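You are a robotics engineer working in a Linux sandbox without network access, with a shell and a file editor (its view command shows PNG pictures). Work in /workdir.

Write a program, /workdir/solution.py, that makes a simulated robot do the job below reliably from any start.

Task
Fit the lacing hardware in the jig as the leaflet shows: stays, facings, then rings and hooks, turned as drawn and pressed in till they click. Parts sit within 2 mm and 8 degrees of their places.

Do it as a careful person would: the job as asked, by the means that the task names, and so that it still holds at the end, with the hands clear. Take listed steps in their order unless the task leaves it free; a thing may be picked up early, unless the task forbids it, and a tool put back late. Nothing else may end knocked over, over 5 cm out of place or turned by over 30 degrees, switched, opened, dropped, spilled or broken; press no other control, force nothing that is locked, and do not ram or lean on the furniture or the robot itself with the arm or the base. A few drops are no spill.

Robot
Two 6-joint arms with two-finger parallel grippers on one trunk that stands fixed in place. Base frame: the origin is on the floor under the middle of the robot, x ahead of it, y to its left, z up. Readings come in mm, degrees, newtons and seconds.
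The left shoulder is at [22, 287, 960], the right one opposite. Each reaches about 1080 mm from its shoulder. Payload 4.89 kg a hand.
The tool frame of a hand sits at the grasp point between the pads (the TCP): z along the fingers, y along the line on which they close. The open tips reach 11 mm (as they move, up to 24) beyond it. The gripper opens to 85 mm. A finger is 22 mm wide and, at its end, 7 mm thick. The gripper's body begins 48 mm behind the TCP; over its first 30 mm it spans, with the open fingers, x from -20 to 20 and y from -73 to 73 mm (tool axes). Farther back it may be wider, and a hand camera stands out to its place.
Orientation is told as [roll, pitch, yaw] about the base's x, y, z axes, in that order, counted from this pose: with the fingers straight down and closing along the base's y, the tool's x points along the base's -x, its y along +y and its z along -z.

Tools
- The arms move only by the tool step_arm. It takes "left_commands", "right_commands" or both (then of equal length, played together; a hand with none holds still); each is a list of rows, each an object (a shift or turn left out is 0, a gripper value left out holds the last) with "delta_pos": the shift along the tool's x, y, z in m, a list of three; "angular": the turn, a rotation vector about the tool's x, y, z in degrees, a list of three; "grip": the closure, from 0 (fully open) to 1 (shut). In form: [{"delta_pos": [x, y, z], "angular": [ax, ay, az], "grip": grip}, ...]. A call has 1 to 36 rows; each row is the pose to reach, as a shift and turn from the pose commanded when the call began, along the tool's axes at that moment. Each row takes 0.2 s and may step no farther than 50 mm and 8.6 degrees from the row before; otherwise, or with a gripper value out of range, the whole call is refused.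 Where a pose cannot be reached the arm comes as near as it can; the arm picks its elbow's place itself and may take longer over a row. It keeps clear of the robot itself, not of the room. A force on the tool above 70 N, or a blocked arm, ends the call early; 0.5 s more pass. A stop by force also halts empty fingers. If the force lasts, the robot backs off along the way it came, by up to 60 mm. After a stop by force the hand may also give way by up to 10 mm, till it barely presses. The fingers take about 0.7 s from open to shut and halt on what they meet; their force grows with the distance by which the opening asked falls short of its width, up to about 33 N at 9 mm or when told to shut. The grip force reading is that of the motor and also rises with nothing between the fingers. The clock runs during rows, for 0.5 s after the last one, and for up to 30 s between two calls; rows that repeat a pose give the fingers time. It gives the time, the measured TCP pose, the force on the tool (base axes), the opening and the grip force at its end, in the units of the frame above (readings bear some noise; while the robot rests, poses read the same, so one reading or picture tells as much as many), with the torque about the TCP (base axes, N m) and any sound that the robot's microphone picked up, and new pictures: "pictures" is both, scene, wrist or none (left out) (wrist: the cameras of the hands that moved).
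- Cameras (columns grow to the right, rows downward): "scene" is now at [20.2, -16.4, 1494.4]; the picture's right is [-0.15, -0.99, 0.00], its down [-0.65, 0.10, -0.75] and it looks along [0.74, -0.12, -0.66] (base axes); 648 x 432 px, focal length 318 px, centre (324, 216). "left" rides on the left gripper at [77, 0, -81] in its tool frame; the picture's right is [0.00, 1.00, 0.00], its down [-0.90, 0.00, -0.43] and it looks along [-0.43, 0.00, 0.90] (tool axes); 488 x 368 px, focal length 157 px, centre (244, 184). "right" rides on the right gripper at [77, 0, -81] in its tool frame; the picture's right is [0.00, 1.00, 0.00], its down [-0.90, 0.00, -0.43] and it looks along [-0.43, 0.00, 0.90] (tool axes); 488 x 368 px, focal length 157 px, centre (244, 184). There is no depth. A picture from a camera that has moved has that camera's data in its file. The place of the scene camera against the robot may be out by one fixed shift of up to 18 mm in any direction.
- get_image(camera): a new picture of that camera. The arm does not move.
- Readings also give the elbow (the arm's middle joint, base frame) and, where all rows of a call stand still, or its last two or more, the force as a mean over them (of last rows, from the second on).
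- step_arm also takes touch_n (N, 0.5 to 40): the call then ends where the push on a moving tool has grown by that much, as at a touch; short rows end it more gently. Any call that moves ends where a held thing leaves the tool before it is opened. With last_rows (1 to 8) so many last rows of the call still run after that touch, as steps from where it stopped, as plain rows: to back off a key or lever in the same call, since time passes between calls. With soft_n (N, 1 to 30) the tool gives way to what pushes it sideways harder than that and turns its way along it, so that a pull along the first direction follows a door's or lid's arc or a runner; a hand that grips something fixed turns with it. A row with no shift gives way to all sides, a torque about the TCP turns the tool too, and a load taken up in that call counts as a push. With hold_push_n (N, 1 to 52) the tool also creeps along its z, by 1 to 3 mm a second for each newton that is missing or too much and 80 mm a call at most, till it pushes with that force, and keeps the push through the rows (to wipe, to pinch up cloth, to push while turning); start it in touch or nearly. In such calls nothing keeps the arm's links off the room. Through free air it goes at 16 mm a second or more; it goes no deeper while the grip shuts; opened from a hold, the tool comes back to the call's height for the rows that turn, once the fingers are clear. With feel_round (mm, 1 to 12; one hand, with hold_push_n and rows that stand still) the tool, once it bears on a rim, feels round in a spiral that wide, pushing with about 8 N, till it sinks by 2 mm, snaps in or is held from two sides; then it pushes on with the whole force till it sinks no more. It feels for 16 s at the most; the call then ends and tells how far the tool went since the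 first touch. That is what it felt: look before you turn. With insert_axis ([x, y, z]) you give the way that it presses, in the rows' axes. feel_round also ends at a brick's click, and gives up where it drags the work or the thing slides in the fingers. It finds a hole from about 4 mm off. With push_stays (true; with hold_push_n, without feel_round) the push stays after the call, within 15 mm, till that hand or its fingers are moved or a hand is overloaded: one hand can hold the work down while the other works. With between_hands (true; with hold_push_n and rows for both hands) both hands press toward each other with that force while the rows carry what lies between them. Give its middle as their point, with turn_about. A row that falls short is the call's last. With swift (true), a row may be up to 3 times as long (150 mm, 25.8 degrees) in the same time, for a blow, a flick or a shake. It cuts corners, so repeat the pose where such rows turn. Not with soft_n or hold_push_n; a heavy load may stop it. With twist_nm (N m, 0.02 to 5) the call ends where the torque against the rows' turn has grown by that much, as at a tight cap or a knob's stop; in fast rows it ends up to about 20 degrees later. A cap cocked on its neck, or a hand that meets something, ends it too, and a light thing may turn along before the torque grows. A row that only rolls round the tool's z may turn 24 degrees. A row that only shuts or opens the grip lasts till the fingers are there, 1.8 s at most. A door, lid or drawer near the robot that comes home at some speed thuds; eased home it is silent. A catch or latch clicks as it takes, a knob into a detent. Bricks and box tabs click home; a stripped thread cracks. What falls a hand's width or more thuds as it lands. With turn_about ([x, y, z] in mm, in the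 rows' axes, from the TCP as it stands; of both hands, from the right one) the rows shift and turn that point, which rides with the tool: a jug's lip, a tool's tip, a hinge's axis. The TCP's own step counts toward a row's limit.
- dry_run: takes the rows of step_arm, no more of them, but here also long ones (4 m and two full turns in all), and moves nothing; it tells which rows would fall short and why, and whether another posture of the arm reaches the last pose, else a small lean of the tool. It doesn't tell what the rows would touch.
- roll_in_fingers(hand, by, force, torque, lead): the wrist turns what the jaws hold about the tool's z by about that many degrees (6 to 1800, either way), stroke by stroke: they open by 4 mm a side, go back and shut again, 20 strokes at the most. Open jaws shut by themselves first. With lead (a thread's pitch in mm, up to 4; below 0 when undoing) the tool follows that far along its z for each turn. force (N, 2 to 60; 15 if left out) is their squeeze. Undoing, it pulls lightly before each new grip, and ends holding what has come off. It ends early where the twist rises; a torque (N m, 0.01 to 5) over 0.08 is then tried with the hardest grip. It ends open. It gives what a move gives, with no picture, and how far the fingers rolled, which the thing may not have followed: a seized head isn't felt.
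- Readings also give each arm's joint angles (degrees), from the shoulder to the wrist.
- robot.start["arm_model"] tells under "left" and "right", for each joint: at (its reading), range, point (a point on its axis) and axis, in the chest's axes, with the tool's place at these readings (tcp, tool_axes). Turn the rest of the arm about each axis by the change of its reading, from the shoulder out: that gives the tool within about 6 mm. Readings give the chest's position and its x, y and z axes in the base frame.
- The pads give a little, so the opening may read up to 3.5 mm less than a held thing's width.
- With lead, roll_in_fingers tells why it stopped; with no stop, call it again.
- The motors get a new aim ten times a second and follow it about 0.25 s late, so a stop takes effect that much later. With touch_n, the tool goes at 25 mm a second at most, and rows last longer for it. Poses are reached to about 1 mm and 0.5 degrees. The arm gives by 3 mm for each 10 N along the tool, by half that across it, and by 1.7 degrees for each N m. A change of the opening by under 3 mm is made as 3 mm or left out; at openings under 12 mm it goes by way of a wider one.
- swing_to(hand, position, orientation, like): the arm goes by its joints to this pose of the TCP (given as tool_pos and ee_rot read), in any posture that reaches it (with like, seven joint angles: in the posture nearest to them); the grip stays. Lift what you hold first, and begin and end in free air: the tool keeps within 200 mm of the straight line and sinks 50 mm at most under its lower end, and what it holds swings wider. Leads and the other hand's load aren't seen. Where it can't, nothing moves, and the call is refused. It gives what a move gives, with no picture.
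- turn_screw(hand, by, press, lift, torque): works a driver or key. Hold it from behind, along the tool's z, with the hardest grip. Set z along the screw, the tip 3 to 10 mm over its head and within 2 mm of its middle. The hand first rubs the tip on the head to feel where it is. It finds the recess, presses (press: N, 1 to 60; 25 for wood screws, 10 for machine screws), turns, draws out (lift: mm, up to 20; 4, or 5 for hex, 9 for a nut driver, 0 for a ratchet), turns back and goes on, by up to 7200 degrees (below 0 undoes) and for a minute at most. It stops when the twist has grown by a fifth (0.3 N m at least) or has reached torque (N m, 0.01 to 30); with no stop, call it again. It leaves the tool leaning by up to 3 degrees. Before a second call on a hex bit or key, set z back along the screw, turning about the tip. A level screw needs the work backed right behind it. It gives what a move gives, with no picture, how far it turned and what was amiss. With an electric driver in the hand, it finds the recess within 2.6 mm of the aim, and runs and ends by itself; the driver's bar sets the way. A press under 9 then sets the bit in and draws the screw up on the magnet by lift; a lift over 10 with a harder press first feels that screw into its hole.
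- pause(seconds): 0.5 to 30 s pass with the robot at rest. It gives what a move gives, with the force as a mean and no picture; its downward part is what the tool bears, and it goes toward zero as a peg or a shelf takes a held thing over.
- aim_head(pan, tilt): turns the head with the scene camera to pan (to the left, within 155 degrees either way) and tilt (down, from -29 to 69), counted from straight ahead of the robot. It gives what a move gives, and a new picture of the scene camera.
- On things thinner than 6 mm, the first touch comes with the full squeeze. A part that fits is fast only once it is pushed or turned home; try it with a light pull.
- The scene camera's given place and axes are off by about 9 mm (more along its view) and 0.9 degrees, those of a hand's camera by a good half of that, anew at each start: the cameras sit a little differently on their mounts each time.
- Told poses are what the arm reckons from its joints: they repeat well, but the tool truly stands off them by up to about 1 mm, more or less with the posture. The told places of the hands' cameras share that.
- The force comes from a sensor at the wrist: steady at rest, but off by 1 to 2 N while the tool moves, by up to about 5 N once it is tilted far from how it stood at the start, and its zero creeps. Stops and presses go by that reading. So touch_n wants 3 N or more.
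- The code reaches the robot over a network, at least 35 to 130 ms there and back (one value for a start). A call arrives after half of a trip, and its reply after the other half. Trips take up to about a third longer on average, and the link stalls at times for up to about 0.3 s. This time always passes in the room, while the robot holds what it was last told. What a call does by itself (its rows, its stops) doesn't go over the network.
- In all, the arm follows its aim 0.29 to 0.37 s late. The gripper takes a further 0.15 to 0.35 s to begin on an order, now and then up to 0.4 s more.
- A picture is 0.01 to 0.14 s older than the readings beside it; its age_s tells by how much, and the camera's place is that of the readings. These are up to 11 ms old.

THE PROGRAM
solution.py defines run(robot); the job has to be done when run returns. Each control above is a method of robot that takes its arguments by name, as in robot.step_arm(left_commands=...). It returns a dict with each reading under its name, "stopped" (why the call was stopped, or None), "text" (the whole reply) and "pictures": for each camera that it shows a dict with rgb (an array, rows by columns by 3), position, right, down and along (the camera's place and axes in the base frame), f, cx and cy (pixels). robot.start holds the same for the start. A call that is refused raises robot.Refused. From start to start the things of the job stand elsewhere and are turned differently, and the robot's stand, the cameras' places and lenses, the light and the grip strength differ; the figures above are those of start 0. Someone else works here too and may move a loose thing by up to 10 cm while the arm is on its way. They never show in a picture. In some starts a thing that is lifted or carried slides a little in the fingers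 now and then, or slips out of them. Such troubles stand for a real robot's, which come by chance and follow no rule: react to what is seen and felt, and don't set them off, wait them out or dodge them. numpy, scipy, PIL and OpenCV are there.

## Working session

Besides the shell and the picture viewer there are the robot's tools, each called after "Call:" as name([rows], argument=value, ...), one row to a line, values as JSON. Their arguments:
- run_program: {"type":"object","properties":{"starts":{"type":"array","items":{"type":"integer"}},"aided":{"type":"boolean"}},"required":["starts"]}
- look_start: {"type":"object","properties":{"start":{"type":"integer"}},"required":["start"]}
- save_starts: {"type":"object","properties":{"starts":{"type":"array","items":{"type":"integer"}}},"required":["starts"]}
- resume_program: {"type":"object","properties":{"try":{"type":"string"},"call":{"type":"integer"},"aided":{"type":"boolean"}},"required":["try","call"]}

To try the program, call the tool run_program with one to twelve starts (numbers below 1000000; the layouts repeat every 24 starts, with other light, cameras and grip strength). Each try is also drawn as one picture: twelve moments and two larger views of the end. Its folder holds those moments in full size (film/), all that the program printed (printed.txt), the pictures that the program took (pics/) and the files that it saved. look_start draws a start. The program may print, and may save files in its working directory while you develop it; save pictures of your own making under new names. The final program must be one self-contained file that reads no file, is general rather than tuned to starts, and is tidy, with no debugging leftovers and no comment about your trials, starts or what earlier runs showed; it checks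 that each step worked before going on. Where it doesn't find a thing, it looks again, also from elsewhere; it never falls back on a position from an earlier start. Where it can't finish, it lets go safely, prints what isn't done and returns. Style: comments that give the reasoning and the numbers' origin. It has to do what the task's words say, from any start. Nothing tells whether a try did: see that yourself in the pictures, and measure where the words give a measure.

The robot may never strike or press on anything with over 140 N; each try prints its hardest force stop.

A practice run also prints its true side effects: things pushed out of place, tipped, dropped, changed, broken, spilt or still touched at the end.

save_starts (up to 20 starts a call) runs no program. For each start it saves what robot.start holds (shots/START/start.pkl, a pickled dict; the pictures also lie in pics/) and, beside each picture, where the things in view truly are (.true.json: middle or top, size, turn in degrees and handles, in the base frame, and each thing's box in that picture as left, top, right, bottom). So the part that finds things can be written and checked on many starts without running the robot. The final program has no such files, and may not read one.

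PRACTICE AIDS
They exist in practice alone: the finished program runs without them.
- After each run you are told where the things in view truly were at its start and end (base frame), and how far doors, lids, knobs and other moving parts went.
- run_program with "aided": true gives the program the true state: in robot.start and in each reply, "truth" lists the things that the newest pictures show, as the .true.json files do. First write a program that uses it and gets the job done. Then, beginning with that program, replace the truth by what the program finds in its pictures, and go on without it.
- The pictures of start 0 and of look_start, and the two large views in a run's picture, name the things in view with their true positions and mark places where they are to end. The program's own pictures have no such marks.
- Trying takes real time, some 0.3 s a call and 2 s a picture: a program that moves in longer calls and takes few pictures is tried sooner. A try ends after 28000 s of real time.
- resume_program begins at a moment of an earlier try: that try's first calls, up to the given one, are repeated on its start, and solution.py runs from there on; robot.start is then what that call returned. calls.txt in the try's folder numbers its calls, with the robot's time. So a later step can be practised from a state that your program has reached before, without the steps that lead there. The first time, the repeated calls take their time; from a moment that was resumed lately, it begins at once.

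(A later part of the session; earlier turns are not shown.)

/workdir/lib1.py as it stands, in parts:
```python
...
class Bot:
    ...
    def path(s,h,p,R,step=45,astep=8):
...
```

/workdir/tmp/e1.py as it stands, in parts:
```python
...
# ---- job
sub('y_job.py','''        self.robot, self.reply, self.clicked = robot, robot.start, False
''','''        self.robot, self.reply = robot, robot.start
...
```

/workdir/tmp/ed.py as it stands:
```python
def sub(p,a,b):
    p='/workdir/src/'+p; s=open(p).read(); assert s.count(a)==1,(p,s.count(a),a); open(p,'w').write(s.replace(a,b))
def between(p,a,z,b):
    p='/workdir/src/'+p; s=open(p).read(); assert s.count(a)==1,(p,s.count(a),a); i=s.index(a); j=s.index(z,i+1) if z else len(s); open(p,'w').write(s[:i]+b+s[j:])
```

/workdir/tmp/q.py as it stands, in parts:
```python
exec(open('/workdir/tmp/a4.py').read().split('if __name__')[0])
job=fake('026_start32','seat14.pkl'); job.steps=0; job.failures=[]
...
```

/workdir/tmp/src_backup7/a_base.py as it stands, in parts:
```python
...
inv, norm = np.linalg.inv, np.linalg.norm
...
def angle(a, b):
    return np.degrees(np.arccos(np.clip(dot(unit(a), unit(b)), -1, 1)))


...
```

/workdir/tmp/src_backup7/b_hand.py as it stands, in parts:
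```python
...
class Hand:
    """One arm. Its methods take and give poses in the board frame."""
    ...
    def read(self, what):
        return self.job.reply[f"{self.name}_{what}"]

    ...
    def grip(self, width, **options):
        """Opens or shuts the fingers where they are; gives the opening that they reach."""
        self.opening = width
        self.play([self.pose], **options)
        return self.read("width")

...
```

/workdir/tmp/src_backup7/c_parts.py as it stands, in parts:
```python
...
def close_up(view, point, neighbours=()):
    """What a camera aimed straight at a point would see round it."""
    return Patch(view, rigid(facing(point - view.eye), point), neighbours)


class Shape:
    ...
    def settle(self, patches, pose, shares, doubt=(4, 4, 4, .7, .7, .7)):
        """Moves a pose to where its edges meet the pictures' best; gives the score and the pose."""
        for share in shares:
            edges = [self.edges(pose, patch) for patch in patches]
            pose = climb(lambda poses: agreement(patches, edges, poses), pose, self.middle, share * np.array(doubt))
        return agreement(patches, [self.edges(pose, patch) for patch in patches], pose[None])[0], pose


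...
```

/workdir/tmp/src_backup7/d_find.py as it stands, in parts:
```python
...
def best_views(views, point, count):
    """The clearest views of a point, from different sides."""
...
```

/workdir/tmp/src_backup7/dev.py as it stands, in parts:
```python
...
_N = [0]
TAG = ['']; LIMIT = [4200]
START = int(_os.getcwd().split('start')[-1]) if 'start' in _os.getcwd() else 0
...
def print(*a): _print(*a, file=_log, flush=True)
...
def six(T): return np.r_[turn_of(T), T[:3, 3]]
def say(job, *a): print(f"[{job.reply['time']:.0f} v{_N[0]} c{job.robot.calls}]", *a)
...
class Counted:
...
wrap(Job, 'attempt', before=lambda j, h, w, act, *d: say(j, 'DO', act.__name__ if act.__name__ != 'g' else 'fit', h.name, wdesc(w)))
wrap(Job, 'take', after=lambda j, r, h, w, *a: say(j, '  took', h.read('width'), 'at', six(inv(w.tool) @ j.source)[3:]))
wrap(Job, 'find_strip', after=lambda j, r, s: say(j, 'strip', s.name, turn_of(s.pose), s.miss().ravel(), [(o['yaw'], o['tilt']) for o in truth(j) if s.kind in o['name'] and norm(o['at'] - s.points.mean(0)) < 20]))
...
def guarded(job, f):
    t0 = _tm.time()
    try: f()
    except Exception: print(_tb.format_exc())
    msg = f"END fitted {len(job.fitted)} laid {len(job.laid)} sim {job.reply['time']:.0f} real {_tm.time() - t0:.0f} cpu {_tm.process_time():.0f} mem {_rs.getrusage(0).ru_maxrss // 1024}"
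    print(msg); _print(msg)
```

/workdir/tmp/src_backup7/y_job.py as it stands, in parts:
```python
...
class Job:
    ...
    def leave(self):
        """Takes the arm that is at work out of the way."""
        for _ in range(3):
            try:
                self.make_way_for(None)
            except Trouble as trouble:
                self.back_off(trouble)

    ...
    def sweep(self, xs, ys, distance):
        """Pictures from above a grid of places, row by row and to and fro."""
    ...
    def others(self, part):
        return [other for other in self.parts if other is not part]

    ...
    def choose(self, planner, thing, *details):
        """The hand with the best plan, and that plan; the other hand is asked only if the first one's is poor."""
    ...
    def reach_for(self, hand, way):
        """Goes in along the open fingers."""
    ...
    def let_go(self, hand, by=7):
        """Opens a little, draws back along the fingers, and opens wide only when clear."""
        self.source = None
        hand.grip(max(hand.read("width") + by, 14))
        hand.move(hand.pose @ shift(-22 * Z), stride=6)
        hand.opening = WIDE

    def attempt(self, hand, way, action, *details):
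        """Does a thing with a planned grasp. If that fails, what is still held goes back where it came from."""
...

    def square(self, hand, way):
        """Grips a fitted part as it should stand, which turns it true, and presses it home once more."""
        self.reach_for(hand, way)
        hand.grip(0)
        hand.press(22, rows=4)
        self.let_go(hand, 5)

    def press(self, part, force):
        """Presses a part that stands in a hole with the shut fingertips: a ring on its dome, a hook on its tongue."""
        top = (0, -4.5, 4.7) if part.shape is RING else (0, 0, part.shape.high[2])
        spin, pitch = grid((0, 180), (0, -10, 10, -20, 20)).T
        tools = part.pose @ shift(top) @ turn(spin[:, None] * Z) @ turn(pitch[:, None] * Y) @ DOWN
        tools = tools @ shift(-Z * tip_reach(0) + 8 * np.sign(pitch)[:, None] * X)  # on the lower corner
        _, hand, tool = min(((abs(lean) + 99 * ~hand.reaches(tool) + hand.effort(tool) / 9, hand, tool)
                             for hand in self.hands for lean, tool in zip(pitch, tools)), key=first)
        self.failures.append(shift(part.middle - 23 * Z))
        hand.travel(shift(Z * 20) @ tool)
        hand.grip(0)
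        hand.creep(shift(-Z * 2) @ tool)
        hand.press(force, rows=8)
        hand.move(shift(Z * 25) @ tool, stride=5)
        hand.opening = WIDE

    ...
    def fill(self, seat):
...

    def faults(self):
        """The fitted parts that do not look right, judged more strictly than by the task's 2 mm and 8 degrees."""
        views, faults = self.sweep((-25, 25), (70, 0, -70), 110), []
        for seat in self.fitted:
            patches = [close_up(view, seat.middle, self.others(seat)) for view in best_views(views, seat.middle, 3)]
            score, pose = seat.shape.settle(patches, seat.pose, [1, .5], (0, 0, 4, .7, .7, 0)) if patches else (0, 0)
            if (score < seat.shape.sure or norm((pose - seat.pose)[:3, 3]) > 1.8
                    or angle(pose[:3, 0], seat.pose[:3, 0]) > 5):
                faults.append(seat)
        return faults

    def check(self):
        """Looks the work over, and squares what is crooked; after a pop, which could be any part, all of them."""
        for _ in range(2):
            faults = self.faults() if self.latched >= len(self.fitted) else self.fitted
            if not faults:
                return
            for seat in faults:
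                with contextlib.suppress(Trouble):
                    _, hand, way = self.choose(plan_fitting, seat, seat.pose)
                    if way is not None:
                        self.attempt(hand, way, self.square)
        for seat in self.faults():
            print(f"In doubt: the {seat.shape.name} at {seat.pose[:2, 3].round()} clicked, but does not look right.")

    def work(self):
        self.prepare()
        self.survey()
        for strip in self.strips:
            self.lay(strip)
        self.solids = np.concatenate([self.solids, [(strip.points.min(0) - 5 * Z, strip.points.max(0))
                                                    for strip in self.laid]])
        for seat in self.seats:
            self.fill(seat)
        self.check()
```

```bash
cd /workdir; cat tmp/ed.py; python3 - <<'E'
import sys; sys.path.insert(0,'/workdir/tmp')
from ed import *
between('y_job.py','    def faults(self):','    def work(self):','''    def faults(self):
        """The fitted parts that are not seen within the task's 2 mm and 8 degrees of their places."""
        views, faults = self.sweep((-25, 25), (70, 0, -70), 110), []
        for seat in self.fitted:
            patches = [close_up(view, seat.middle, self.others(seat)) for view in best_views(views, seat.middle, 3)]
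            score, pose = seat.shape.settle(patches, seat.pose, [1, .5], (0, 0, 4, .7, .7, 0)) if patches else (0, 0)
            if (score < seat.shape.sure or norm((pose - seat.pose)[:3, 3]) > 2
                    or angle(pose[:3, 0], seat.pose[:3, 0]) > 8):
                faults.append(seat)
        return faults

    def check(self):
        """Looks the work over. A pop may have been any part's, so they are pressed anew till it is made good."""
        faults = self.faults()
        if self.latched < len(self.fitted):
            for seat in sorted(self.fitted, key=lambda seat: seat not in faults):
                _, hand, way = self.choose(plan_fitting, seat, seat.pose)
                if way is not None and self.latched < len(self.fitted):
                    with contextlib.suppress(Trouble):
                        self.attempt(hand, way, self.square, seat)
            for seat in self.seats:
                if seat not in self.fitted:
                    self.fill(seat)
            faults = self.faults()
        for seat in faults:
            print(f"In doubt: the {seat.shape.name} at {seat.pose[:2, 3].round()} clicked, but does not look right.")

''')
between('y_job.py','    def square(self, hand, way):','    def press(self, part, force):','''    def square(self, hand, way, seat):
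        """Grips a fitted part as it should stand, which turns a loose one true, and presses it home once more."""
        self.reach_for(hand, way)
        if hand.grip(0) > way.width - 2:
            hand.press(22, rows=4)
        else:  # it has left its hole
            self.fitted.remove(seat)
        self.let_go(hand, 5)

''')
sub('dev.py',"say(j, '  took', h.read('width'), 'at', six(inv(w.tool) @ j.source)[3:]))","say(j, '  took', h.read('width'), 'at', six(inv(w.tool) @ j.source)[3:], 'ask', round(h.opening, 1), 'N', h.read('grasp_force')))")
sub('dev.py','LIMIT = [4200]','LIMIT = [4800]')
E
cat > exp1.py <<'E'
_pinch, _rng = Hand.pinch, np.random.default_rng(START)
Hand.pinch = lambda self, width: _pinch(self, width - _rng.choice([0, 2.3]))
def run(robot):
    job = Job(Counted(robot))
    def work():
        job.work()
        job.leave()
    guarded(job, work)
E
./mk.sh exp1.py; grep -n "def square" -A12 src/y_job.py; grep -n "def work" -A3 src/y_job.py
```

```text
def sub(p,a,b):
    p='/workdir/src/'+p; s=open(p).read(); assert s.count(a)==1,(p,s.count(a),a); open(p,'w').write(s.replace(a,b))
def between(p,a,z,b):
    p='/workdir/src/'+p; s=open(p).read(); assert s.count(a)==1,(p,s.count(a),a); i=s.index(a); j=s.index(z,i+1) if z else len(s); open(p,'w').write(s[:i]+b+s[j:])
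425:    def square(self, hand, way, seat):
426-        """Grips a fitted part as it should stand, which turns a loose one true, and presses it home once more."""
427-        self.reach_for(hand, way)
428-        if hand.grip(0) > way.width - 2:
429-            hand.press(22, rows=4)
430-        else:  # it has left its hole
431-            self.fitted.remove(seat)
432-        self.let_go(hand, 5)
433-
434-    def press(self, part, force):
435-        """Presses a part that stands in a hole with the shut fingertips: a ring on its dome, a hook on its tongue."""
436-        top = (0, -4.5, 4.7) if part.shape is RING else (0, 0, part.shape.high[2])
437-        spin, pitch = grid((0, 180), (0, -10, 10, -20, 20)).T
558:    def work(self):
559-        self.prepare()
560-        self.survey()
561-        for strip in self.strips:
```

Call:
run_program(starts=[25,26,27,28,29,31,32,34,35], aided=true)

```text
start 25: the program ran to its end; ended at 2178 s after 677 calls; force stops 0; side effects: none; picture: runs/029_start25/film.png
truly, at the start (base frame, mm): white backing stay middle [798.0, 271.0, 777.0], turned -90.0 degrees; leather facing middle [749.0, 271.0, 777.0], turned -90.0 degrees; white backing stay middle [866.0, 271.0, 777.0], turned 90.0 degrees; leather facing middle [915.0, 271.0, 777.0], turned 90.0 degrees; brass lace ring middle [812.0, -268.0, 776.0], turned 32.0 degrees; brass lace ring middle [767.0, -243.0, 778.0], turned -90.0 degrees; brass lace ring middle [812.0, -135.0, 778.0], turned -90.0 degrees; brass lace ring middle [711.0, 14.0, 765.0], turned 111.0 degrees; silver speed hook middle [721.0, -69.0, 766.0], turned -47.0 degrees; silver speed hook middle [735.0, -312.0, 766.0], turned -84.0 degrees; black locking hook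 middle [710.0, 61.0, 768.0], turned 178.0 degrees; boot tongue middle [973.0, -555.0, 869.0], turned to -0.0 degrees (shut 0.0, open 75.0); boot upper middle [970.0, -554.0, 827.0], turned -2.0 degrees; setting jig middle [832.0, 30.0, 778.0], turned -90.0 degrees
truly, at the end (base frame, mm): leather facing middle [790.0, 29.0, 788.0], turned -90.0 degrees; white backing stay middle [875.0, 29.0, 785.0], turned 90.0 degrees; leather facing middle [875.0, 29.0, 788.0], turned 90.0 degrees; silver speed hook middle [872.0, -54.0, 790.0], turned 90.0 degrees; silver speed hook middle [794.0, -54.0, 790.0], turned -92.0 degrees
truly, parts that move: boot tongue turns from 0 (shut) to 75 (open) degrees: -0 at the start, -0 to -0 on the way, -0 at the end; count key slides from 0 (shut) to 6 (open) mm: -0 at the start, -0 to -0 on the way, -0 at the end; zero key slides from 0 (shut) to 6 (open) mm: -0 at the start, -0 to -0 on the way, -0 at the end; detector switch slides from 0 (shut) to 16 (open) mm: 0 at the start, 0 to 0 on the way, 0 at the end; boot tongue turns from 0 (shut) to 73 (open) degrees: -0 at the start, -0 to -0 on the way, -0 at the end; boot tongue turns from 0 (shut) to 75 (open) degrees: -0 at the start, -0 to -0 on the way, -0 at the end; boot tongue turns from 0 (shut) to 75 (open) degrees: -0 at the start, -0 to -0 on the way, -0 at the end; boot tongue turns from 0 (shut) to 73 (open) degrees: -0 at the start, -0 to -0 on the way, -0 at the end
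END fitted 16 laid 4 sim 2178 real 2367 cpu 169 mem 281

start 26: the program ran to its end; ended at 1872 s after 580 calls; force stops 0; side effects: none; picture: runs/029_start26/film.png
truly, at the start (base frame, mm): white backing stay middle [648.0, 321.0, 777.0], turned -90.0 degrees; leather facing middle [599.0, 321.0, 777.0], turned -90.0 degrees; white backing stay middle [716.0, 321.0, 777.0], turned 90.0 degrees; leather facing middle [765.0, 321.0, 777.0], turned 90.0 degrees; brass lace ring middle [561.0, -100.0, 768.0], turned -57.0 degrees; brass lace ring middle [621.0, -236.0, 765.0], turned 54.0 degrees; brass lace ring middle [617.0, -157.0, 778.0], turned -90.0 degrees; brass lace ring middle [617.0, -193.0, 778.0], turned -90.0 degrees; brass lace ring middle [662.0, -85.0, 778.0], turned -90.0 degrees; brass lace ring middle [697.0, -243.0, 765.0], turned 97.0 degrees; brass lace ring middle [662.0, -157.0, 778.0], turned -90.0 degrees; brass lace ring middle [662.0, -193.0, 778.0], turned -90.0 degrees; silver speed hook middle [791.0, 65.0, 770.0], turned -126.0 degrees; silver speed hook middle [700.0, -121.0, 779.0], turned -90.0 degrees; silver speed hook middle [793.0, 19.0, 769.0], turned -25.0 degrees; silver speed hook middle [570.0, -161.0, 766.0], turned 83.0 degrees
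truly, at the end (base frame, mm): leather facing middle [640.0, 79.0, 788.0], turned -90.0 degrees; leather facing middle [725.0, 79.0, 788.0], turned 90.0 degrees; brass lace ring middle [658.0, 92.0, 789.0], turned -90.0 degrees; brass lace ring middle [707.0, 92.0, 789.0], turned 90.0 degrees; brass lace ring middle [707.0, 140.0, 789.0], turned 90.0 degrees; brass lace ring middle [658.0, 140.0, 789.0], turned -89.0 degrees; brass lace ring middle [707.0, 116.0, 789.0], turned 89.0 degrees; brass lace ring middle [658.0, 116.0, 789.0], turned -90.0 degrees; brass lace ring middle [658.0, 164.0, 789.0], turned -89.0 degrees; brass lace ring middle [708.0, 164.0, 789.0], turned 90.0 degrees; silver speed hook middle [715.0, 44.0, 790.0], turned 93.0 degrees; silver speed hook middle [648.0, 20.0, 790.0], turned -90.0 degrees; silver speed hook middle [717.0, 20.0, 790.0], turned 89.0 degrees; silver speed hook middle [650.0, 44.0, 790.0], turned -90.0 degrees; black locking hook middle [652.0, 68.0, 791.0], turned -89.0 degrees; black locking hook middle [713.0, 68.0, 791.0], turned 89.0 degrees
truly, parts that move: count key slides from 0 (shut) to 6 (open) mm: -0 at the start, -0 to -0 on the way, -0 at the end; zero key slides from 0 (shut) to 6 (open) mm: -0 at the start, -0 to -0 on the way, -0 at the end; boot tongue turns from 0 (shut) to 75 (open) degrees: -0 at the start, -0 to -0 on the way, -0 at the end
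END fitted 16 laid 4 sim 1872 real 2001 cpu 137 mem 281

start 27: the program ran to its end; ended at 2130 s after 689 calls; force stops 0; side effects: none; picture: runs/029_start27/film.png
truly, at the start (base frame, mm): white backing stay middle [648.0, 171.0, 777.0], turned -90.0 degrees; leather facing middle [599.0, 171.0, 777.0], turned -90.0 degrees; white backing stay middle [716.0, 171.0, 777.0], turned 90.0 degrees; leather facing middle [765.0, 171.0, 777.0], turned 90.0 degrees; brass lace ring middle [797.0, -329.0, 765.0], turned 103.0 degrees; brass lace ring middle [551.0, -321.0, 766.0], turned 63.0 degrees; brass lace ring middle [617.0, -307.0, 778.0], turned -90.0 degrees; brass lace ring middle [575.0, -39.0, 768.0], turned -7.0 degrees; brass lace ring middle [765.0, -395.0, 769.0], turned 45.0 degrees; brass lace ring middle [567.0, -126.0, 765.0], turned 64.0 degrees; brass lace ring middle [571.0, -256.0, 765.0], turned -23.0 degrees; silver speed hook middle [674.0, -205.0, 774.0], turned -34.0 degrees; silver speed hook middle [705.0, -403.0, 766.0], turned 145.0 degrees; silver speed hook middle [624.0, -398.0, 766.0], turned -37.0 degrees; silver speed hook middle [710.0, -208.0, 774.0], turned -178.0 degrees; black locking hook middle [700.0, -307.0, 780.0], turned 138.0 degrees
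truly, at the end (base frame, mm): white backing stay middle [640.0, -71.0, 785.0], turned -90.0 degrees; leather facing middle [640.0, -71.0, 788.0], turned -90.0 degrees; white backing stay middle [725.0, -71.0, 785.0], turned 90.0 degrees; leather facing middle [725.0, -71.0, 788.0], turned 90.0 degrees; brass lace ring middle [658.0, 14.0, 789.0], turned -90.0 degrees; brass lace ring middle [658.0, -58.0, 789.0], turned -90.0 degrees; brass lace ring middle [658.0, -10.0, 789.0], turned -90.0 degrees; brass lace ring middle [658.0, -34.0, 789.0], turned -90.0 degrees; brass lace ring middle [707.0, -9.0, 789.0], turned 90.0 degrees; silver speed hook middle [650.0, -106.0, 790.0], turned -89.0 degrees; silver speed hook middle [648.0, -130.0, 790.0], turned -90.0 degrees; silver speed hook middle [714.0, -106.0, 790.0], turned 90.0 degrees; silver speed hook middle [721.0, -154.0, 790.0], turned 91.0 degrees; black locking hook middle [652.0, -82.0, 791.0], turned -90.0 degrees; leaflet middle [688.0, 524.0, 893.0], turned -90.0 degrees
truly, parts that move: detector switch slides from 0 (shut) to 16 (open) mm: 0 at the start, 0 to 0 on the way, 0 at the end; boot tongue turns from 0 (shut) to 75 (open) degrees: -0 at the start, -0 to -0 on the way, -0 at the end; count key slides from 0 (shut) to 6 (open) mm: -0 at the start, -0 to -0 on the way, -0 at the end; zero key slides from 0 (shut) to 6 (open) mm: -0 at the start, -0 to -0 on the way, -0 at the end
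END fitted 16 laid 4 sim 2130 real 2252 cpu 182 mem 278

start 28: the program ran to its end; ended at 3823 s after 1109 calls; force stops 0; side effects: none; picture: runs/029_start28/film.png
truly, at the start (base frame, mm): white backing stay middle [698.0, 221.0, 777.0], turned -90.0 degrees; leather facing middle [649.0, 221.0, 777.0], turned -90.0 degrees; white backing stay middle [766.0, 221.0, 777.0], turned 90.0 degrees; leather facing middle [815.0, 221.0, 777.0], turned 90.0 degrees; brass lace ring middle [851.0, -278.0, 768.0], turned 133.0 degrees; brass lace ring middle [619.0, -59.0, 765.0], turned -58.0 degrees; brass lace ring middle [847.0, -161.0, 765.0], turned 92.0 degrees; brass lace ring middle [667.0, -293.0, 778.0], turned -90.0 degrees; brass lace ring middle [712.0, -185.0, 778.0], turned -90.0 degrees; brass lace ring middle [855.0, -86.0, 765.0], turned -23.0 degrees; brass lace ring middle [607.0, -217.0, 765.0], turned 101.0 degrees; brass lace ring middle [819.0, -326.0, 768.0], turned 7.0 degrees; silver speed hook middle [750.0, -185.0, 779.0], turned -90.0 degrees; silver speed hook middle [746.0, -343.0, 767.0], turned -112.0 degrees; silver speed hook middle [607.0, -292.0, 766.0], turned -128.0 degrees; silver speed hook middle [688.0, -330.0, 768.0], turned -93.0 degrees
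truly, at the end (base frame, mm): white backing stay middle [720.0, -373.0, 773.0], turned -71.0 degrees; leather facing middle [720.0, -374.0, 776.0], turned -71.0 degrees; white backing stay middle [773.0, -21.0, 785.0], turned 90.0 degrees; leather facing middle [773.0, -21.0, 788.0], turned 90.0 degrees; brass lace ring middle [710.0, 48.0, 789.0], turned -131.0 degrees; brass lace ring middle [664.0, -262.0, 778.0], turned -136.0 degrees; brass lace ring middle [790.0, -216.0, 778.0], turned 45.0 degrees; brass lace ring middle [755.0, 63.0, 789.0], turned 91.0 degrees; brass lace ring middle [748.0, -264.0, 778.0], turned 167.0 degrees; brass lace ring middle [705.0, 29.0, 792.0], turned 47.0 degrees; brass lace ring middle [700.0, 63.0, 794.0], turned -74.0 degrees; brass lace ring middle [700.0, 73.0, 790.0], turned -104.0 degrees; silver speed hook middle [750.0, -185.0, 779.0], turned -90.0 degrees; silver speed hook middle [607.0, -292.0, 766.0], turned -128.0 degrees; silver speed hook middle [638.0, -155.0, 774.0], turned 68.0 degrees; silver speed hook middle [675.0, -191.0, 785.0], turned 35.0 degrees
truly, parts that move: boot tongue turns from 0 (shut) to 75 (open) degrees: -0 at the start, -0 to -0 on the way, -0 at the end; detector switch slides from 0 (shut) to 16 (open) mm: 0 at the start, 0 to 0 on the way, 0 at the end; zero key slides from 0 (shut) to 6 (open) mm: -0 at the start, -0 to -0 on the way, -0 at the end; count key slides from 0 (shut) to 6 (open) mm: -0 at the start, -0 to -0 on the way, -0 at the end
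END fitted 1 laid 4 sim 3823 real 3793 cpu 400 mem 276

start 29: the program ran to its end; ended at 2079 s after 553 calls; force stops 0; side effects: lace ring a0 on the floor; picture: runs/029_start29/film.png
truly, at the start (base frame, mm): white backing stay middle [698.0, 171.0, 777.0], turned -90.0 degrees; leather facing middle [649.0, 171.0, 777.0], turned -90.0 degrees; white backing stay middle [766.0, 171.0, 777.0], turned 90.0 degrees; leather facing middle [815.0, 171.0, 777.0], turned 90.0 degrees; brass lace ring middle [625.0, -70.0, 765.0], turned -41.0 degrees; brass lace ring middle [618.0, -369.0, 765.0], turned -164.0 degrees; brass lace ring middle [608.0, -230.0, 768.0], turned -4.0 degrees; brass lace ring middle [667.0, -343.0, 778.0], turned -90.0 degrees; brass lace ring middle [620.0, -282.0, 764.0], turned 10.0 degrees; brass lace ring middle [661.0, -406.0, 768.0], turned -87.0 degrees; silver speed hook middle [796.0, -235.0, 779.0], turned -90.0 degrees; silver speed hook middle [863.0, -254.0, 766.0], turned -31.0 degrees; black locking hook middle [622.0, -139.0, 767.0], turned -159.0 degrees; black locking hook middle [744.0, -385.0, 769.0], turned -164.0 degrees; setting jig middle [732.0, -70.0, 778.0], turned -90.0 degrees; count key middle [960.0, -285.0, 816.0], slid to -0.0 (shut 0.0, open 6.0)
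truly, at the end (base frame, mm): leather facing middle [690.0, -71.0, 788.0], turned -90.0 degrees; leather facing middle [775.0, -71.0, 788.0], turned 90.0 degrees; silver speed hook middle [847.0, -364.0, 766.0], turned 175.0 degrees; silver speed hook middle [863.0, -254.0, 766.0], turned -31.0 degrees; black locking hook middle [744.0, -385.0, 768.0], turned -164.0 degrees; zero key middle [960.0, -317.0, 816.0], slid to -0.0 (shut 0.0, open 6.0); count key middle [960.0, -285.0, 816.0], slid to -0.0 (shut 0.0, open 6.0); boot tongue middle [965.0, -96.0, 868.0], turned to 0.4 degrees (shut 0.0, open 75.0); ink pad middle [1160.0, -320.0, 768.0], turned -90.0 degrees; boot upper middle [871.0, -654.0, 827.0], turned -2.0 degrees; boot upper middle [969.0, -93.0, 827.0], turned -80.0 degrees; hardware kit board middle [732.0, -45.0, 769.0], turned -90.0 degrees; setting jig middle [732.0, -70.0, 778.0], turned -90.0 degrees; leaflet middle [730.0, 520.0, 893.0], turned -90.0 degrees; boot upper middle [841.0, -793.0, 822.0], turned -7.0 degrees; rubber stamp middle [1300.0, -300.0, 799.0], turned -90.0 degrees
truly, parts that move: count key slides from 0 (shut) to 6 (open) mm: -0 at the start, -0 to -0 on the way, -0 at the end; boot tongue turns from 0 (shut) to 75 (open) degrees: -0 at the start, -0 to 0.4 on the way, 0.4 at the end; detector switch slides from 0 (shut) to 16 (open) mm: 0 at the start, 0 to 0 on the way, 0 at the end; boot tongue turns from 0 (shut) to 75 (open) degrees: -0 at the start, -0 to -0 on the way, -0 at the end; boot tongue turns from 0 (shut) to 75 (open) degrees: -0 at the start, -0 to -0 on the way, -0 at the end; zero key slides from 0 (shut) to 6 (open) mm: -0 at the start, -0 to -0 on the way, -0 at the end; boot tongue turns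 from 0 (shut) to 73 (open) degrees: -0 at the start, -0 to -0 on the way, -0 at the end; boot tongue turns from 0 (shut) to 75 (open) degrees: -0 at the start, -0 to 0.4 on the way, 0.4 at the end
END fitted 7 laid 4 sim 2079 real 2106 cpu 422 mem 282

start 31: the program ran to its end; ended at 2202 s after 577 calls; force stops 0; side effects: none; picture: runs/029_start31/film.png
truly, at the start (base frame, mm): white backing stay middle [698.0, 221.0, 777.0], turned -90.0 degrees; leather facing middle [649.0, 221.0, 777.0], turned -90.0 degrees; white backing stay middle [766.0, 221.0, 777.0], turned 90.0 degrees; leather facing middle [815.0, 221.0, 777.0], turned 90.0 degrees; brass lace ring middle [612.0, -242.0, 768.0], turned 7.0 degrees; brass lace ring middle [624.0, -86.0, 765.0], turned -128.0 degrees; brass lace ring middle [667.0, -257.0, 778.0], turned -90.0 degrees; brass lace ring middle [667.0, -293.0, 778.0], turned -90.0 degrees; brass lace ring middle [712.0, -185.0, 778.0], turned -90.0 degrees; brass lace ring middle [712.0, -257.0, 778.0], turned -90.0 degrees; brass lace ring middle [712.0, -293.0, 778.0], turned -90.0 degrees; silver speed hook middle [622.0, -315.0, 769.0], turned 156.0 degrees; silver speed hook middle [640.0, 40.0, 774.0], turned 9.0 degrees; black locking hook middle [635.0, -31.0, 775.0], turned 77.0 degrees; black locking hook middle [690.0, -334.0, 770.0], turned -99.0 degrees; setting jig middle [732.0, -20.0, 778.0], turned -90.0 degrees
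truly, at the end (base frame, mm): white backing stay middle [689.0, -21.0, 785.0], turned -90.0 degrees; leather facing middle [689.0, -21.0, 788.0], turned -90.0 degrees; white backing stay middle [774.0, -21.0, 785.0], turned 90.0 degrees; leather facing middle [774.0, -21.0, 788.0], turned 90.0 degrees; brass lace ring middle [756.0, -8.0, 789.0], turned 89.0 degrees; silver speed hook middle [842.0, -196.0, 766.0], turned 44.0 degrees; silver speed hook middle [843.0, -140.0, 766.0], turned -180.0 degrees; silver speed hook middle [783.0, -331.0, 767.0], turned -65.0 degrees; black locking hook middle [762.0, -32.0, 791.0], turned 90.0 degrees; black locking hook middle [690.0, -334.0, 770.0], turned -99.0 degrees; hardware kit board middle [732.0, 5.0, 769.0], turned -90.0 degrees; setting jig middle [731.0, -20.0, 778.0], turned -90.0 degrees; leaflet middle [729.0, 567.0, 893.0], turned -89.0 degrees; count key middle [960.0, -235.0, 816.0], slid to -0.0 (shut 0.0, open 6.0); zero key middle [960.0, -267.0, 816.0], slid to -0.0 (shut 0.0, open 6.0)
truly, parts that move: zero key slides from 0 (shut) to 6 (open) mm: -0 at the start, -0 to -0 on the way, -0 at the end; count key slides from 0 (shut) to 6 (open) mm: -0 at the start, -0 to -0 on the way, -0 at the end; boot tongue turns from 0 (shut) to 75 (open) degrees: -0 at the start, -0 to -0 on the way, -0 at the end; detector switch slides from 0 (shut) to 16 (open) mm: 0 at the start, 0 to 0 on the way, 0 at the end; boot tongue turns from 0 (shut) to 75 (open) degrees: -0 at the start, -0 to -0 on the way, -0 at the end; boot tongue turns from 0 (shut) to 73 (open) degrees: -0 at the start, -0 to -0 on the way, -0 at the end; boot tongue turns from 0 (shut) to 75 (open) degrees: -0 at the start, -0 to -0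 on the way, -0 at the end
END fitted 9 laid 4 sim 2202 real 2408 cpu 458 mem 284

start 32: the program ran to its end; ended at 2851 s after 856 calls; force stops 0; side effects: none; picture: runs/029_start32/film.png
truly, at the start (base frame, mm): white backing stay middle [798.0, 321.0, 777.0], turned -90.0 degrees; leather facing middle [749.0, 321.0, 777.0], turned -90.0 degrees; white backing stay middle [866.0, 321.0, 777.0], turned 90.0 degrees; leather facing middle [915.0, 321.0, 777.0], turned 90.0 degrees; brass lace ring middle [771.0, -59.0, 773.0], turned -114.0 degrees; brass lace ring middle [767.0, -121.0, 778.0], turned -90.0 degrees; brass lace ring middle [719.0, -181.0, 765.0], turned -22.0 degrees; brass lace ring middle [759.0, -229.0, 768.0], turned 10.0 degrees; brass lace ring middle [717.0, -67.0, 765.0], turned 82.0 degrees; brass lace ring middle [812.0, -157.0, 778.0], turned -90.0 degrees
truly, at the end (base frame, mm): white backing stay middle [790.0, 79.0, 785.0], turned -90.0 degrees; leather facing middle [790.0, 79.0, 788.0], turned -90.0 degrees; white backing stay middle [875.0, 79.0, 785.0], turned 90.0 degrees; leather facing middle [875.0, 79.0, 788.0], turned 90.0 degrees; brass lace ring middle [857.0, 92.0, 789.0], turned 90.0 degrees; brass lace ring middle [857.0, 164.0, 789.0], turned 91.0 degrees; brass lace ring middle [808.0, 116.0, 789.0], turned -89.0 degrees; brass lace ring middle [808.0, 140.0, 789.0], turned -91.0 degrees; brass lace ring middle [808.0, 92.0, 789.0], turned -90.0 degrees; brass lace ring middle [857.0, 140.0, 789.0], turned 89.0 degrees; brass lace ring middle [808.0, 164.0, 789.0], turned -89.0 degrees; brass lace ring middle [857.0, 116.0, 789.0], turned 91.0 degrees; silver speed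 hook middle [798.0, 20.0, 790.0], turned -90.0 degrees; silver speed hook middle [868.0, 20.0, 790.0], turned 90.0 degrees; silver speed hook middle [865.0, 44.0, 790.0], turned 90.0 degrees; silver speed hook middle [800.0, 44.0, 790.0], turned -91.0 degrees
truly, parts that move: boot tongue turns from 0 (shut) to 75 (open) degrees: -0 at the start, -0 to -0 on the way, -0 at the end; boot tongue turns from 0 (shut) to 75 (open) degrees: -0 at the start, -0 to -0 on the way, -0 at the end; boot tongue turns from 0 (shut) to 73 (open) degrees: -0 at the start, -0 to -0 on the way, -0 at the end; detector switch slides from 0 (shut) to 16 (open) mm: 0 at the start, 0 to 0 on the way, 0 at the end; count key slides from 0 (shut) to 6 (open) mm: -0 at the start, -0 to -0 on the way, -0 at the end; zero key slides from 0 (shut) to 6 (open) mm: -0 at the start, -0 to -0 on the way, -0 at the end; boot tongue turns from 0 (shut) to 75 (open) degrees: -0 at the start, -0 to -0 on the way, -0 at the end
END fitted 16 laid 4 sim 2851 real 2825 cpu 248 mem 280

start 34: the program ran to its end; ended at 2578 s after 818 calls; force stops 0; side effects: none; picture: runs/029_start34/film.png
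truly, at the start (base frame, mm): white backing stay middle [648.0, 171.0, 777.0], turned -90.0 degrees; leather facing middle [599.0, 171.0, 777.0], turned -90.0 degrees; white backing stay middle [716.0, 171.0, 777.0], turned 90.0 degrees; leather facing middle [765.0, 171.0, 777.0], turned 90.0 degrees; brass lace ring middle [582.0, -34.0, 768.0], turned -64.0 degrees; brass lace ring middle [562.0, -282.0, 765.0], turned 98.0 degrees; brass lace ring middle [579.0, -396.0, 765.0], turned -170.0 degrees; brass lace ring middle [615.0, -347.0, 778.0], turned -122.0 degrees; brass lace ring middle [662.0, -307.0, 778.0], turned -90.0 degrees; silver speed hook middle [572.0, -318.0, 769.0], turned 63.0 degrees; silver speed hook middle [636.0, -388.0, 766.0], turned 110.0 degrees; silver speed hook middle [665.0, -385.0, 769.0], turned 176.0 degrees; silver speed hook middle [582.0, -133.0, 774.0], turned 104.0 degrees; silver speed hook middle [738.0, -393.0, 766.0], turned -175.0 degrees; silver speed hook middle [573.0, -222.0, 770.0], turned 137.0 degrees; black locking hook middle [700.0, -270.0, 780.0], turned -27.0 degrees
truly, at the end (base frame, mm): white backing stay middle [640.0, -71.0, 785.0], turned -90.0 degrees; leather facing middle [640.0, -71.0, 788.0], turned -90.0 degrees; white backing stay middle [725.0, -71.0, 785.0], turned 90.0 degrees; leather facing middle [725.0, -71.0, 788.0], turned 90.0 degrees; brass lace ring middle [707.0, -34.0, 789.0], turned 90.0 degrees; brass lace ring middle [658.0, -34.0, 789.0], turned -90.0 degrees; brass lace ring middle [658.0, 14.0, 789.0], turned -91.0 degrees; brass lace ring middle [658.0, -58.0, 789.0], turned -89.0 degrees; brass lace ring middle [658.0, -10.0, 789.0], turned -91.0 degrees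; black locking hook middle [714.0, -82.0, 791.0], turned 90.0 degrees; black locking hook middle [651.0, -82.0, 791.0], turned -90.0 degrees; leaflet middle [672.0, 519.0, 893.0], turned -92.0 degrees
truly, parts that move: boot tongue turns from 0 (shut) to 75 (open) degrees: -0 at the start, -0 to -0 on the way, -0 at the end; count key slides from 0 (shut) to 6 (open) mm: -0 at the start, -0 to -0 on the way, -0 at the end; detector switch slides from 0 (shut) to 16 (open) mm: 0 at the start, 0 to 0 on the way, 0 at the end; zero key slides from 0 (shut) to 6 (open) mm: -0 at the start, -0 to -0 on the way, -0 at the end; boot tongue turns from 0 (shut) to 75 (open) degrees: -0 at the start, -0 to -0 on the way, -0 at the end; boot tongue turns from 0 (shut) to 75 (open) degrees: -0 at the start, -0 to -0 on the way, -0 at the end
END fitted 16 laid 4 sim 2578 real 2641 cpu 229 mem 281

start 35: the program ran to its end; ended at 2172 s after 697 calls; force stops 0; side effects: none; picture: runs/029_start35/film.png
truly, at the start (base frame, mm): white backing stay middle [698.0, 271.0, 777.0], turned -90.0 degrees; leather facing middle [649.0, 271.0, 777.0], turned -90.0 degrees; white backing stay middle [766.0, 271.0, 777.0], turned 90.0 degrees; leather facing middle [815.0, 271.0, 777.0], turned 90.0 degrees; brass lace ring middle [609.0, 41.0, 768.0], turned -159.0 degrees; brass lace ring middle [861.0, -271.0, 768.0], turned -175.0 degrees; brass lace ring middle [656.0, -297.0, 768.0], turned 171.0 degrees; brass lace ring middle [633.0, -19.0, 768.0], turned -47.0 degrees; brass lace ring middle [828.0, -3.0, 768.0], turned 117.0 degrees; brass lace ring middle [617.0, -99.0, 765.0], turned -127.0 degrees; brass lace ring middle [624.0, -172.0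, 767.0], turned -74.0 degrees; silver speed hook middle [659.0, -103.0, 775.0], turned -71.0 degrees; silver speed hook middle [795.0, -135.0, 779.0], turned -90.0 degrees; silver speed hook middle [795.0, -171.0, 779.0], turned -90.0 degrees; black locking hook middle [761.0, -304.0, 767.0], turned -157.0 degrees; black locking hook middle [844.0, -213.0, 768.0], turned 39.0 degrees
truly, at the end (base frame, mm): leather facing middle [690.0, 29.0, 788.0], turned -90.0 degrees; leather facing middle [774.0, 29.0, 788.0], turned 90.0 degrees; brass lace ring middle [756.0, 66.0, 789.0], turned 91.0 degrees; brass lace ring middle [708.0, 66.0, 789.0], turned -89.0 degrees; brass lace ring middle [708.0, 114.0, 789.0], turned -90.0 degrees; brass lace ring middle [756.0, 114.0, 789.0], turned 90.0 degrees; brass lace ring middle [708.0, 42.0, 789.0], turned -90.0 degrees; brass lace ring middle [708.0, 90.0, 789.0], turned -89.0 degrees; silver speed hook middle [694.0, -54.0, 790.0], turned -90.0 degrees; black locking hook middle [702.0, 18.0, 791.0], turned -90.0 degrees; black locking hook middle [763.0, 18.0, 791.0], turned 90.0 degrees; leaflet middle [730.0, 620.0, 893.0], turned -90.0 degrees
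truly, parts that move: zero key slides from 0 (shut) to 6 (open) mm: -0 at the start, -0 to -0 on the way, -0 at the end; boot tongue turns from 0 (shut) to 75 (open) degrees: -0 at the start, -0 to -0 on the way, -0 at the end; count key slides from 0 (shut) to 6 (open) mm: -0 at the start, -0 to -0 on the way, -0 at the end; detector switch slides from 0 (shut) to 16 (open) mm: 0 at the start, 0 to 0 on the way, 0 at the end
END fitted 16 laid 4 sim 2172 real 2238 cpu 166 mem 288
```

```bash
cd /workdir; python3 st.py 029_start28 | head -70; echo ------; python3 st.py 029_start29 | tail -50
```

```text
177 v38 bla@-128,6,6 t100
189 v41 rin@-113,-39,5 t62
189 SURVEY 16
196 near stay carry_strip l 0/27.2
245 near stay
252 far stay carry_strip l 0/27.2
293 far stay
300 near facing carry_strip l 0/27.2
342 near facing
349 far facing carry_strip l 0/27.2
389 far facing
403 v67 rin@-66,-273,18 t0H fit_part r 0 l0/11.9 feel
 !MISS right [-66.3 -118.2 69.8] [-68. -117.2 73.8] [-0.6 1. 0.4] [618.9 100. 62.5 -157. ] [
448 v69 rin@-21,-165,18 t0H fit_part r 0 l0/11.9 feel
 !MISS right [-34.9 82.8 54.1] [-34.6 82.7 53.9] [1.8 -0.3 1.7] [693.8 115.5 90. 27.6] [26.9
 !MISS right [-30. 80.4 72.4] [-34.6 82.7 75.9] [0.1 0.7 0.1] [697.2 113.2 90. 27.6] [27.2, 
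503 v71 rin@-24,82,31 t6 r k0 6>0 l1A c24 w11.8/11.9
547 v74 none@23,-242,19
572 round [] 15 rin [-112.7 -39. 5.1] yaw -61 t62
584 v82 rin@85,-306,8 t6 r k0 1>-5 l1A c26 w11.8/11.9
615 v84 rin@16,-230,18 t0H fit_part r 0 l0/11.9 feel
 !MISS right [-36.2 82.7 49.2] [-36.9 83.4 49.3] [-0.1 -4.6 -2.5] [692.2 116. 90. -152.5] [2
685 round [-0. 0. -0.2 1. 0. 0. ] 16 rin [-11. -227.1 34.9] yaw -19 t9
697 v92 rin@-23,83,26 t10 r k3 0>10 l3A c82 w17.2
 !something slipped out of the right hand
734 round [] 16 rin [-22.8 83.2 26.4] yaw -94 t10
748 v101 none@-23,83,26 TRUE [('bra', [-27. , 87.4, 29.8] -102.0, 58)
773 round [] 15 rin [-11. -227.1 34.9] yaw -19 t9
788 v109 rin@-11,-227,35 t7 r k0 9>0 l3A c36 w11.8/11.9
824 v111 rin@20,-231,18 t0H fit_part r 0 l0/11.9
 !the ring does not stand in the fingers as it should
897 round [] 15 rin [20.1 -230.6 18.2] yaw -14 t0 HOLE
912 v119 rin@20,-231,18 t0H fit_part r 0 l0/28.9
 !the ring does not stand in the fingers as it should
962 round [] 15 rin [19. -231. 18.2] yaw -16 t0 HOLE
981 v127 rin@-124,-196,5 t60 r k3 15>75 l2A c108 w27.7/28.9
1032 round [] 15 rin [-76.9 -232.6 18.9] yaw 48 t2 HOLE
1045 v135 rin@-76,-232,18 t0H fit_part r 0 l0/11.9
 !the ring does not stand in the fingers as it should
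1107 round [] 15 rin [-76.8 -232.2 18.2] yaw 45 t0 HOLE
1120 v144 rin@-76,-232,18 t0H fit_part l 0 l0/28.6
 !something slipped out of the left hand
1165 round [] 14 rin [19. -231. 18.2] yaw -16 t0 HOLE
1182 v152 rin@116,-141,5 t61
1190 v154 sil@128,-162,7 t110 r k3 15>25 l73 c129 w18.9/19.7
1219 v156 rin@116,-141,5 t61 r k3 0>15 l64 c174 w16.5/8.2
1263 v160 rin@-19,-248,24 t61 r k3 0>60 l1A c95 w27.7/28.9
1314 v162 rin@-112,-38,5 t61 l k3 0>-25 l49 c186 w22.6/15.3
1368 round [] 14 rin [-27. -237. 26.] yaw 23 t49
1388 v171 rin@-22,-233,23 t34 r k2 16>-20 l1A c69 w17.4/15.0
1418 v173 rin@70,-198,24 t63 r k1 53>-5 l5A c73 w28.7/28.9
1452 v175 rin@68,-196,18 t0H fit_part r 0 l0/11.9
 !the ring does not stand in the fingers as it should
1502 round [] 14 rin [67.8 -195.8 18.2] yaw -43 t0 HOLE
1512 v183 rin@68,-196,18 t0H fit_part r 0 l0/11.9
 !the ring does not stand in the fingers as it should
 !something slipped out of the right hand
1582 round [] 13 rin [-75.4 -231.3 22.5] yaw 31 t1
1592 v191 rin@124,-66,5 t60 r k1 1>60 l0A c97 w28.7/28.6
1636 v194 rin@-28,-263,33 t56 r k3 30>-25 l12A c94 w26.9
 !something slipped out of the right hand
1676 round [] 13 rin [-28.5 -263.4 32.6] yaw -50 t56
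1688 v202 rin@-31,-261,33 t62 l k1 54>-5 l3A c74 w28.7
 !the fingers shut on 0.0 mm, not 28.7
1745 round [] 13 rin [-30.9 -261.3 33.4] yaw -33 t62
1766 v210 rin@119,-258,8 t178 r k0 23>65 l91 c165 w11.8/11.9
1817 v214 rin@-77,-189,23 t34 l k0 23>-60 l3A c44 w11.8/11.9
1862 v216 rin@-69,-279,22 t39 r k3 0>35 l6A c71 w28/28.9
1896 v218 rin@20,-231,18 t0H fit_part r 0 l0/11.9
------
 !something slipped out of the right hand
859 round [] 16 rin [-106.8 -0.4 5.2] yaw -47 t61
873 v94 rin@-124,-159,8 t176 r k0 38>60 l78 c110 w11.8/11.9
923 v97 rin@-17,-240,23 t34 r k0 34>0 l0A c29 w11.8/11.9
952 v99 rin@-32,-234,18 t0H fit_part r 0 l0/11.9
1001 v101 rin@-71,-336,9 t179 r k0 60>-50 l69 c104 w11.8/11.9
1044 v104 rin@-22,-240,23 t36 r k0 40>5 l0A c30 w11.8/11.9
1088 v106 rin@-32,-232,18 t0H fit_part r 0 l0/11.9
1132 v109 none@-107,-0,5
1154 round [0. -0. 0.2 -1. 0.1 -0. ] 15 bla [-111.1 -69.1 6.8] yaw -156
1296 v146 none@210,136,6
1317 v149 none@178,-8,6
1333 v152 none@210,-206,6
1349 v155 none@98,-300,14
1361 v158 none@-72,-114,19
1378 v161 none@172,18,6
1392 v164 none@-2,-72,34
1407 v167 none@-72,114,19
1407 SURVEY 15
1507 v190 none@172,0,6
1522 v193 none@210,-226,6
1535 v196 none@208,-250,6
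1555 v199 none@204,-266,6
1569 v202 none@210,-238,6
1584 v205 none@-2,92,34
1600 v208 none@202,-194,6
1612 v211 none@-94,-148,14
1625 v214 none@-100,-302,6
1642 v217 none@72,-114,19
1662 v220 none@210,134,6
1685 v223 none@92,-292,14
1685 SURVEY 15
1823 v254 none@110,-298,6 TRUE [('sil', [114.6, -294. , 5.9] 175.0, 108
1847 v257 none@180,-26,6
1867 v261 sil@114,-294,6 t108
1887 v264 none@192,116,6
1916 v267 none@158,-18,6
1931 v270 none@2,-324,6
1949 v273 none@-136,-314,6
1965 v276 none@92,-290,25
1979 v279 none@26,-76,34
1994 v282 none@-4,-86,34
2013 v285 none@-92,-292,14
2028 v288 none@0,82,34
2044 v291 none@-138,-188,6
2062 v294 none@0,-100,34
2079 v297 none@200,-204,6
2079 SURVEY 16
 !<run_path>.Trouble: no ring could be found and fitted
 !END fitted 7 laid 4 sim 2079 real 2106 cpu 422 mem 282
```

```bash
cd /workdir; cat > tmp/s4.py <<'E'
import re,glob,collections,numpy as np,sys
tot=collections.defaultdict(collections.Counter); per=collections.defaultdict(collections.Counter)
for f in sorted(glob.glob('/workdir/runs/0*/log.txt')):
    if int(f.split('/')[-2][:3])<int(sys.argv[1]): continue
    L=[re.sub(r' +',' ',re.sub(r'array\(|np.float64','',l)).replace('[ ','[') for l in open(f)]
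    last=None
    for i,l in enumerate(L):
        if ' inspect ' in l and '-> None' not in l: last=l.split('-> ')[1][:48]
        if ' DO ' in l and ('shift_part' in l or 'fit_part' in l) and last:
            w=l.split(' DO ')[1].split(); d=dict(zip(w[2::2],w[3::2]))
            j=i+1
            while j<len(L) and ' DO ' not in L[j] and ' inspect ' not in L[j]: j+=1
            blk=L[i:j]
            tk=[b for b in blk if 'took' in b]
            took=[float(b.split('took ')[1].split()[0]) for b in tk]; lg=[float(b.split(' w ')[1].split()[0]) for b in blk if 'let go' in b]
            if not took: r='nograsp'; g='-'
            else:
                ask=float(tk[0].split('ask ')[1].split()[0]); N=float(tk[0].split(' N ')[1]); g='light' if took[0]-ask<4.6 else 'mid'
                if any('slipped' in b for b in blk): r='slip'
                elif lg and abs(lg[0]-took[0])>1.5: r='flip'
                elif abs(took[0]-float(d['width']))>1.5: r='early'
                else: r='ok'
            key=(last[:3] if last[:3]=='rin' else 'hook',d.get('kind'),g)
            tot[key][r]+=1; per[f.split('/')[-2]][r]+=1
            if r in('slip','flip'):
                k=j
                while k<len(L) and ' inspect ' not in L[k]: k+=1
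                print(f.split('/')[-2],l.split(']')[0],r,key,w[0][:3],'N',N,'w',took[0],lg[:1],'dt',int([b for b in blk if 'let go' in b][0][1:].split()[0])-int(tk[0][1:].split()[0]),[b for b in blk if 'let go' in b][0].split('let go ')[1].split(']')[0],'|',[b.split(']',2)[2][:40].strip() for b in blk if 'ROUND' in b])
for k in sorted(tot,key=str): print(k,dict(tot[k]))
for k in per: print(k,dict(per[k]))
E
python3 tmp/s4.py 29
```

```text
029_start27 [1421 v136 c464 slip ('hook', '0', 'mid') shi N 26.2 w 16.8 [11.2] dt 3 [-28.4 -207.8 56.1 | ['16 sil [1.9 -206.8 25.7] yaw -135 t109']
029_start28 [1120 v144 c318 slip ('rin', '1', 'light') fit N 7.2 w 28.6 [25.2] dt 6 [-23.7 83.9 69.9 | ['14 rin [19. -231. 18.2] yaw -16 t0 HOLE']
029_start28 [1512 v183 c442 slip ('rin', '0', 'mid') fit N 17.9 w 11.9 [6.5] dt 34 [30.5 -116.1 70.5 | ['13 rin [-75.4 -231.3 22.5] yaw 31 t1']
029_start28 [1896 v218 c556 slip ('rin', '0', 'light') fit N 10.4 w 11.9 [8.2] dt 12 [-21.3 -5.6 72.1 | ['12 rin [69.9 -203.8 22.3] yaw -109 t6']
029_start28 [2314 v267 c666 flip ('rin', '1', 'light') fit N 7.2 w 28.9 [25.2] dt 15 [69.8 -202.9 50.5 | ['12 rin [77. -198.1 25.5] yaw -144 t64']
029_start28 [2614 v301 c756 slip ('rin', '0', 'mid') fit N 18.5 w 11.9 [6.5] dt 9 [-35.1 -3.3 72.5 | ['11 rin [16.3 -243. 18.2] yaw 167 t0 HOL']
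029_start28 [3149 v361 c907 slip ('hook', '0', 'mid') shi N 16.7 w 17.3 [11.6] dt 2 [-57.1 -195.2 57.9 | ['13 rin [-41. -233.7 24. ] yaw -96 t62']
029_start28 [3578 v410 c1034 slip ('rin', '1', 'mid') fit N 14.3 w 28.9 [22.8] dt 1 [23.5 -203.9 60.9 | ['14 rin [23.9 -204.3 18.2] yaw -121 t0 H']
029_start28 [3628 v418 c1050 slip ('rin', '1', 'light') fit N 6.0 w 28.9 [25.2] dt 8 [-24.8 84.4 61.2 | ['13 rin [23.9 -204.3 18.2] yaw -121 t0 H']
029_start28 [3799 v436 c1100 flip ('rin', '1', 'light') fit N 6.9 w 28.6 [25.5] dt 8 [-25. 84. 66.8 | []
029_start32 [778 v88 c244 slip ('rin', '0', 'light') fit N 13.1 w 12.0 [0.0] dt 13 [38.7 34.4 66.6 | ['16 rin [20.5 40.4 34.8] yaw 118 t63']
029_start32 [2446 v200 c751 flip ('hook', '0', 'light') fit N 10.9 w 16.8 [14.1] dt 7 [-38.7 -84.4 69.4 | ['15']
029_start34 [1706 v145 c542 slip ('hook', '0', 'mid') fit N 20.5 w 17.2 [11.2] dt 7 [-6.3 -135.1 62.6 | ['16 sil [-32.1 -140.9 17.6] yaw 106 t117']
029_start34 [1960 v166 c623 slip ('hook', '0', 'light') fit N 13.4 w 17.2 [13.5] dt 3 [38.8 -84.1 69.7 | ['15 sil [-16.7 -315.3 9.9] yaw 178 t178']
029_start34 [2109 v186 c670 flip ('hook', '0', 'mid') fit N 19.9 w 17.2 [13.9] dt 27 [-71.3 -166.1 45.6 | ['16 sil [-71.9 -164.9 19.4] yaw -121 t0']
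029_start34 [2296 v201 c725 slip ('hook', '0', 'light') fit N 12.0 w 17.2 [13.5] dt 3 [32.6 -132.9 65.8 | ['16 sil [41.6 -155. 25.5] yaw -48 t109']
('hook', '0', 'light') {'ok': 50, 'flip': 1, 'slip': 2}
('hook', '0', 'mid') {'ok': 58, 'slip': 3, 'flip': 1}
('hook', '1', 'light') {'ok': 7}
('hook', '1', 'mid') {'ok': 7}
('hook', '3', '-') {'nograsp': 1}
('hook', '3', 'light') {'ok': 11, 'early': 1}
('hook', '3', 'mid') {'ok': 12}
('rin', '0', '-') {'nograsp': 1}
('rin', '0', 'light') {'ok': 63, 'slip': 2}
('rin', '0', 'mid') {'ok': 51, 'slip': 2}
('rin', '1', '-') {'nograsp': 1}
('rin', '1', 'light') {'ok': 19, 'slip': 2, 'flip': 2}
('rin', '1', 'mid') {'ok': 19, 'slip': 1}
('rin', '2', 'light') {'ok': 3, 'early': 1}
('rin', '3', '-') {'nograsp': 6}
('rin', '3', 'light') {'early': 8, 'ok': 5}
('rin', '3', 'mid') {'ok': 6, 'early': 4}
029_start25 {'nograsp': 2, 'ok': 37, 'early': 1}
029_start26 {'ok': 32, 'early': 1}
029_start27 {'ok': 38, 'early': 2, 'slip': 1}
029_start28 {'ok': 40, 'nograsp': 4, 'slip': 7, 'early': 4, 'flip': 2}
029_start29 {'ok': 15, 'early': 2, 'nograsp': 1}
029_start31 {'ok': 17, 'early': 1}
029_start32 {'ok': 44, 'nograsp': 1, 'early': 2, 'slip': 1, 'flip': 1}
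029_start34 {'ok': 46, 'slip': 3, 'flip': 1}
029_start35 {'ok': 42, 'nograsp': 1, 'early': 1}
```

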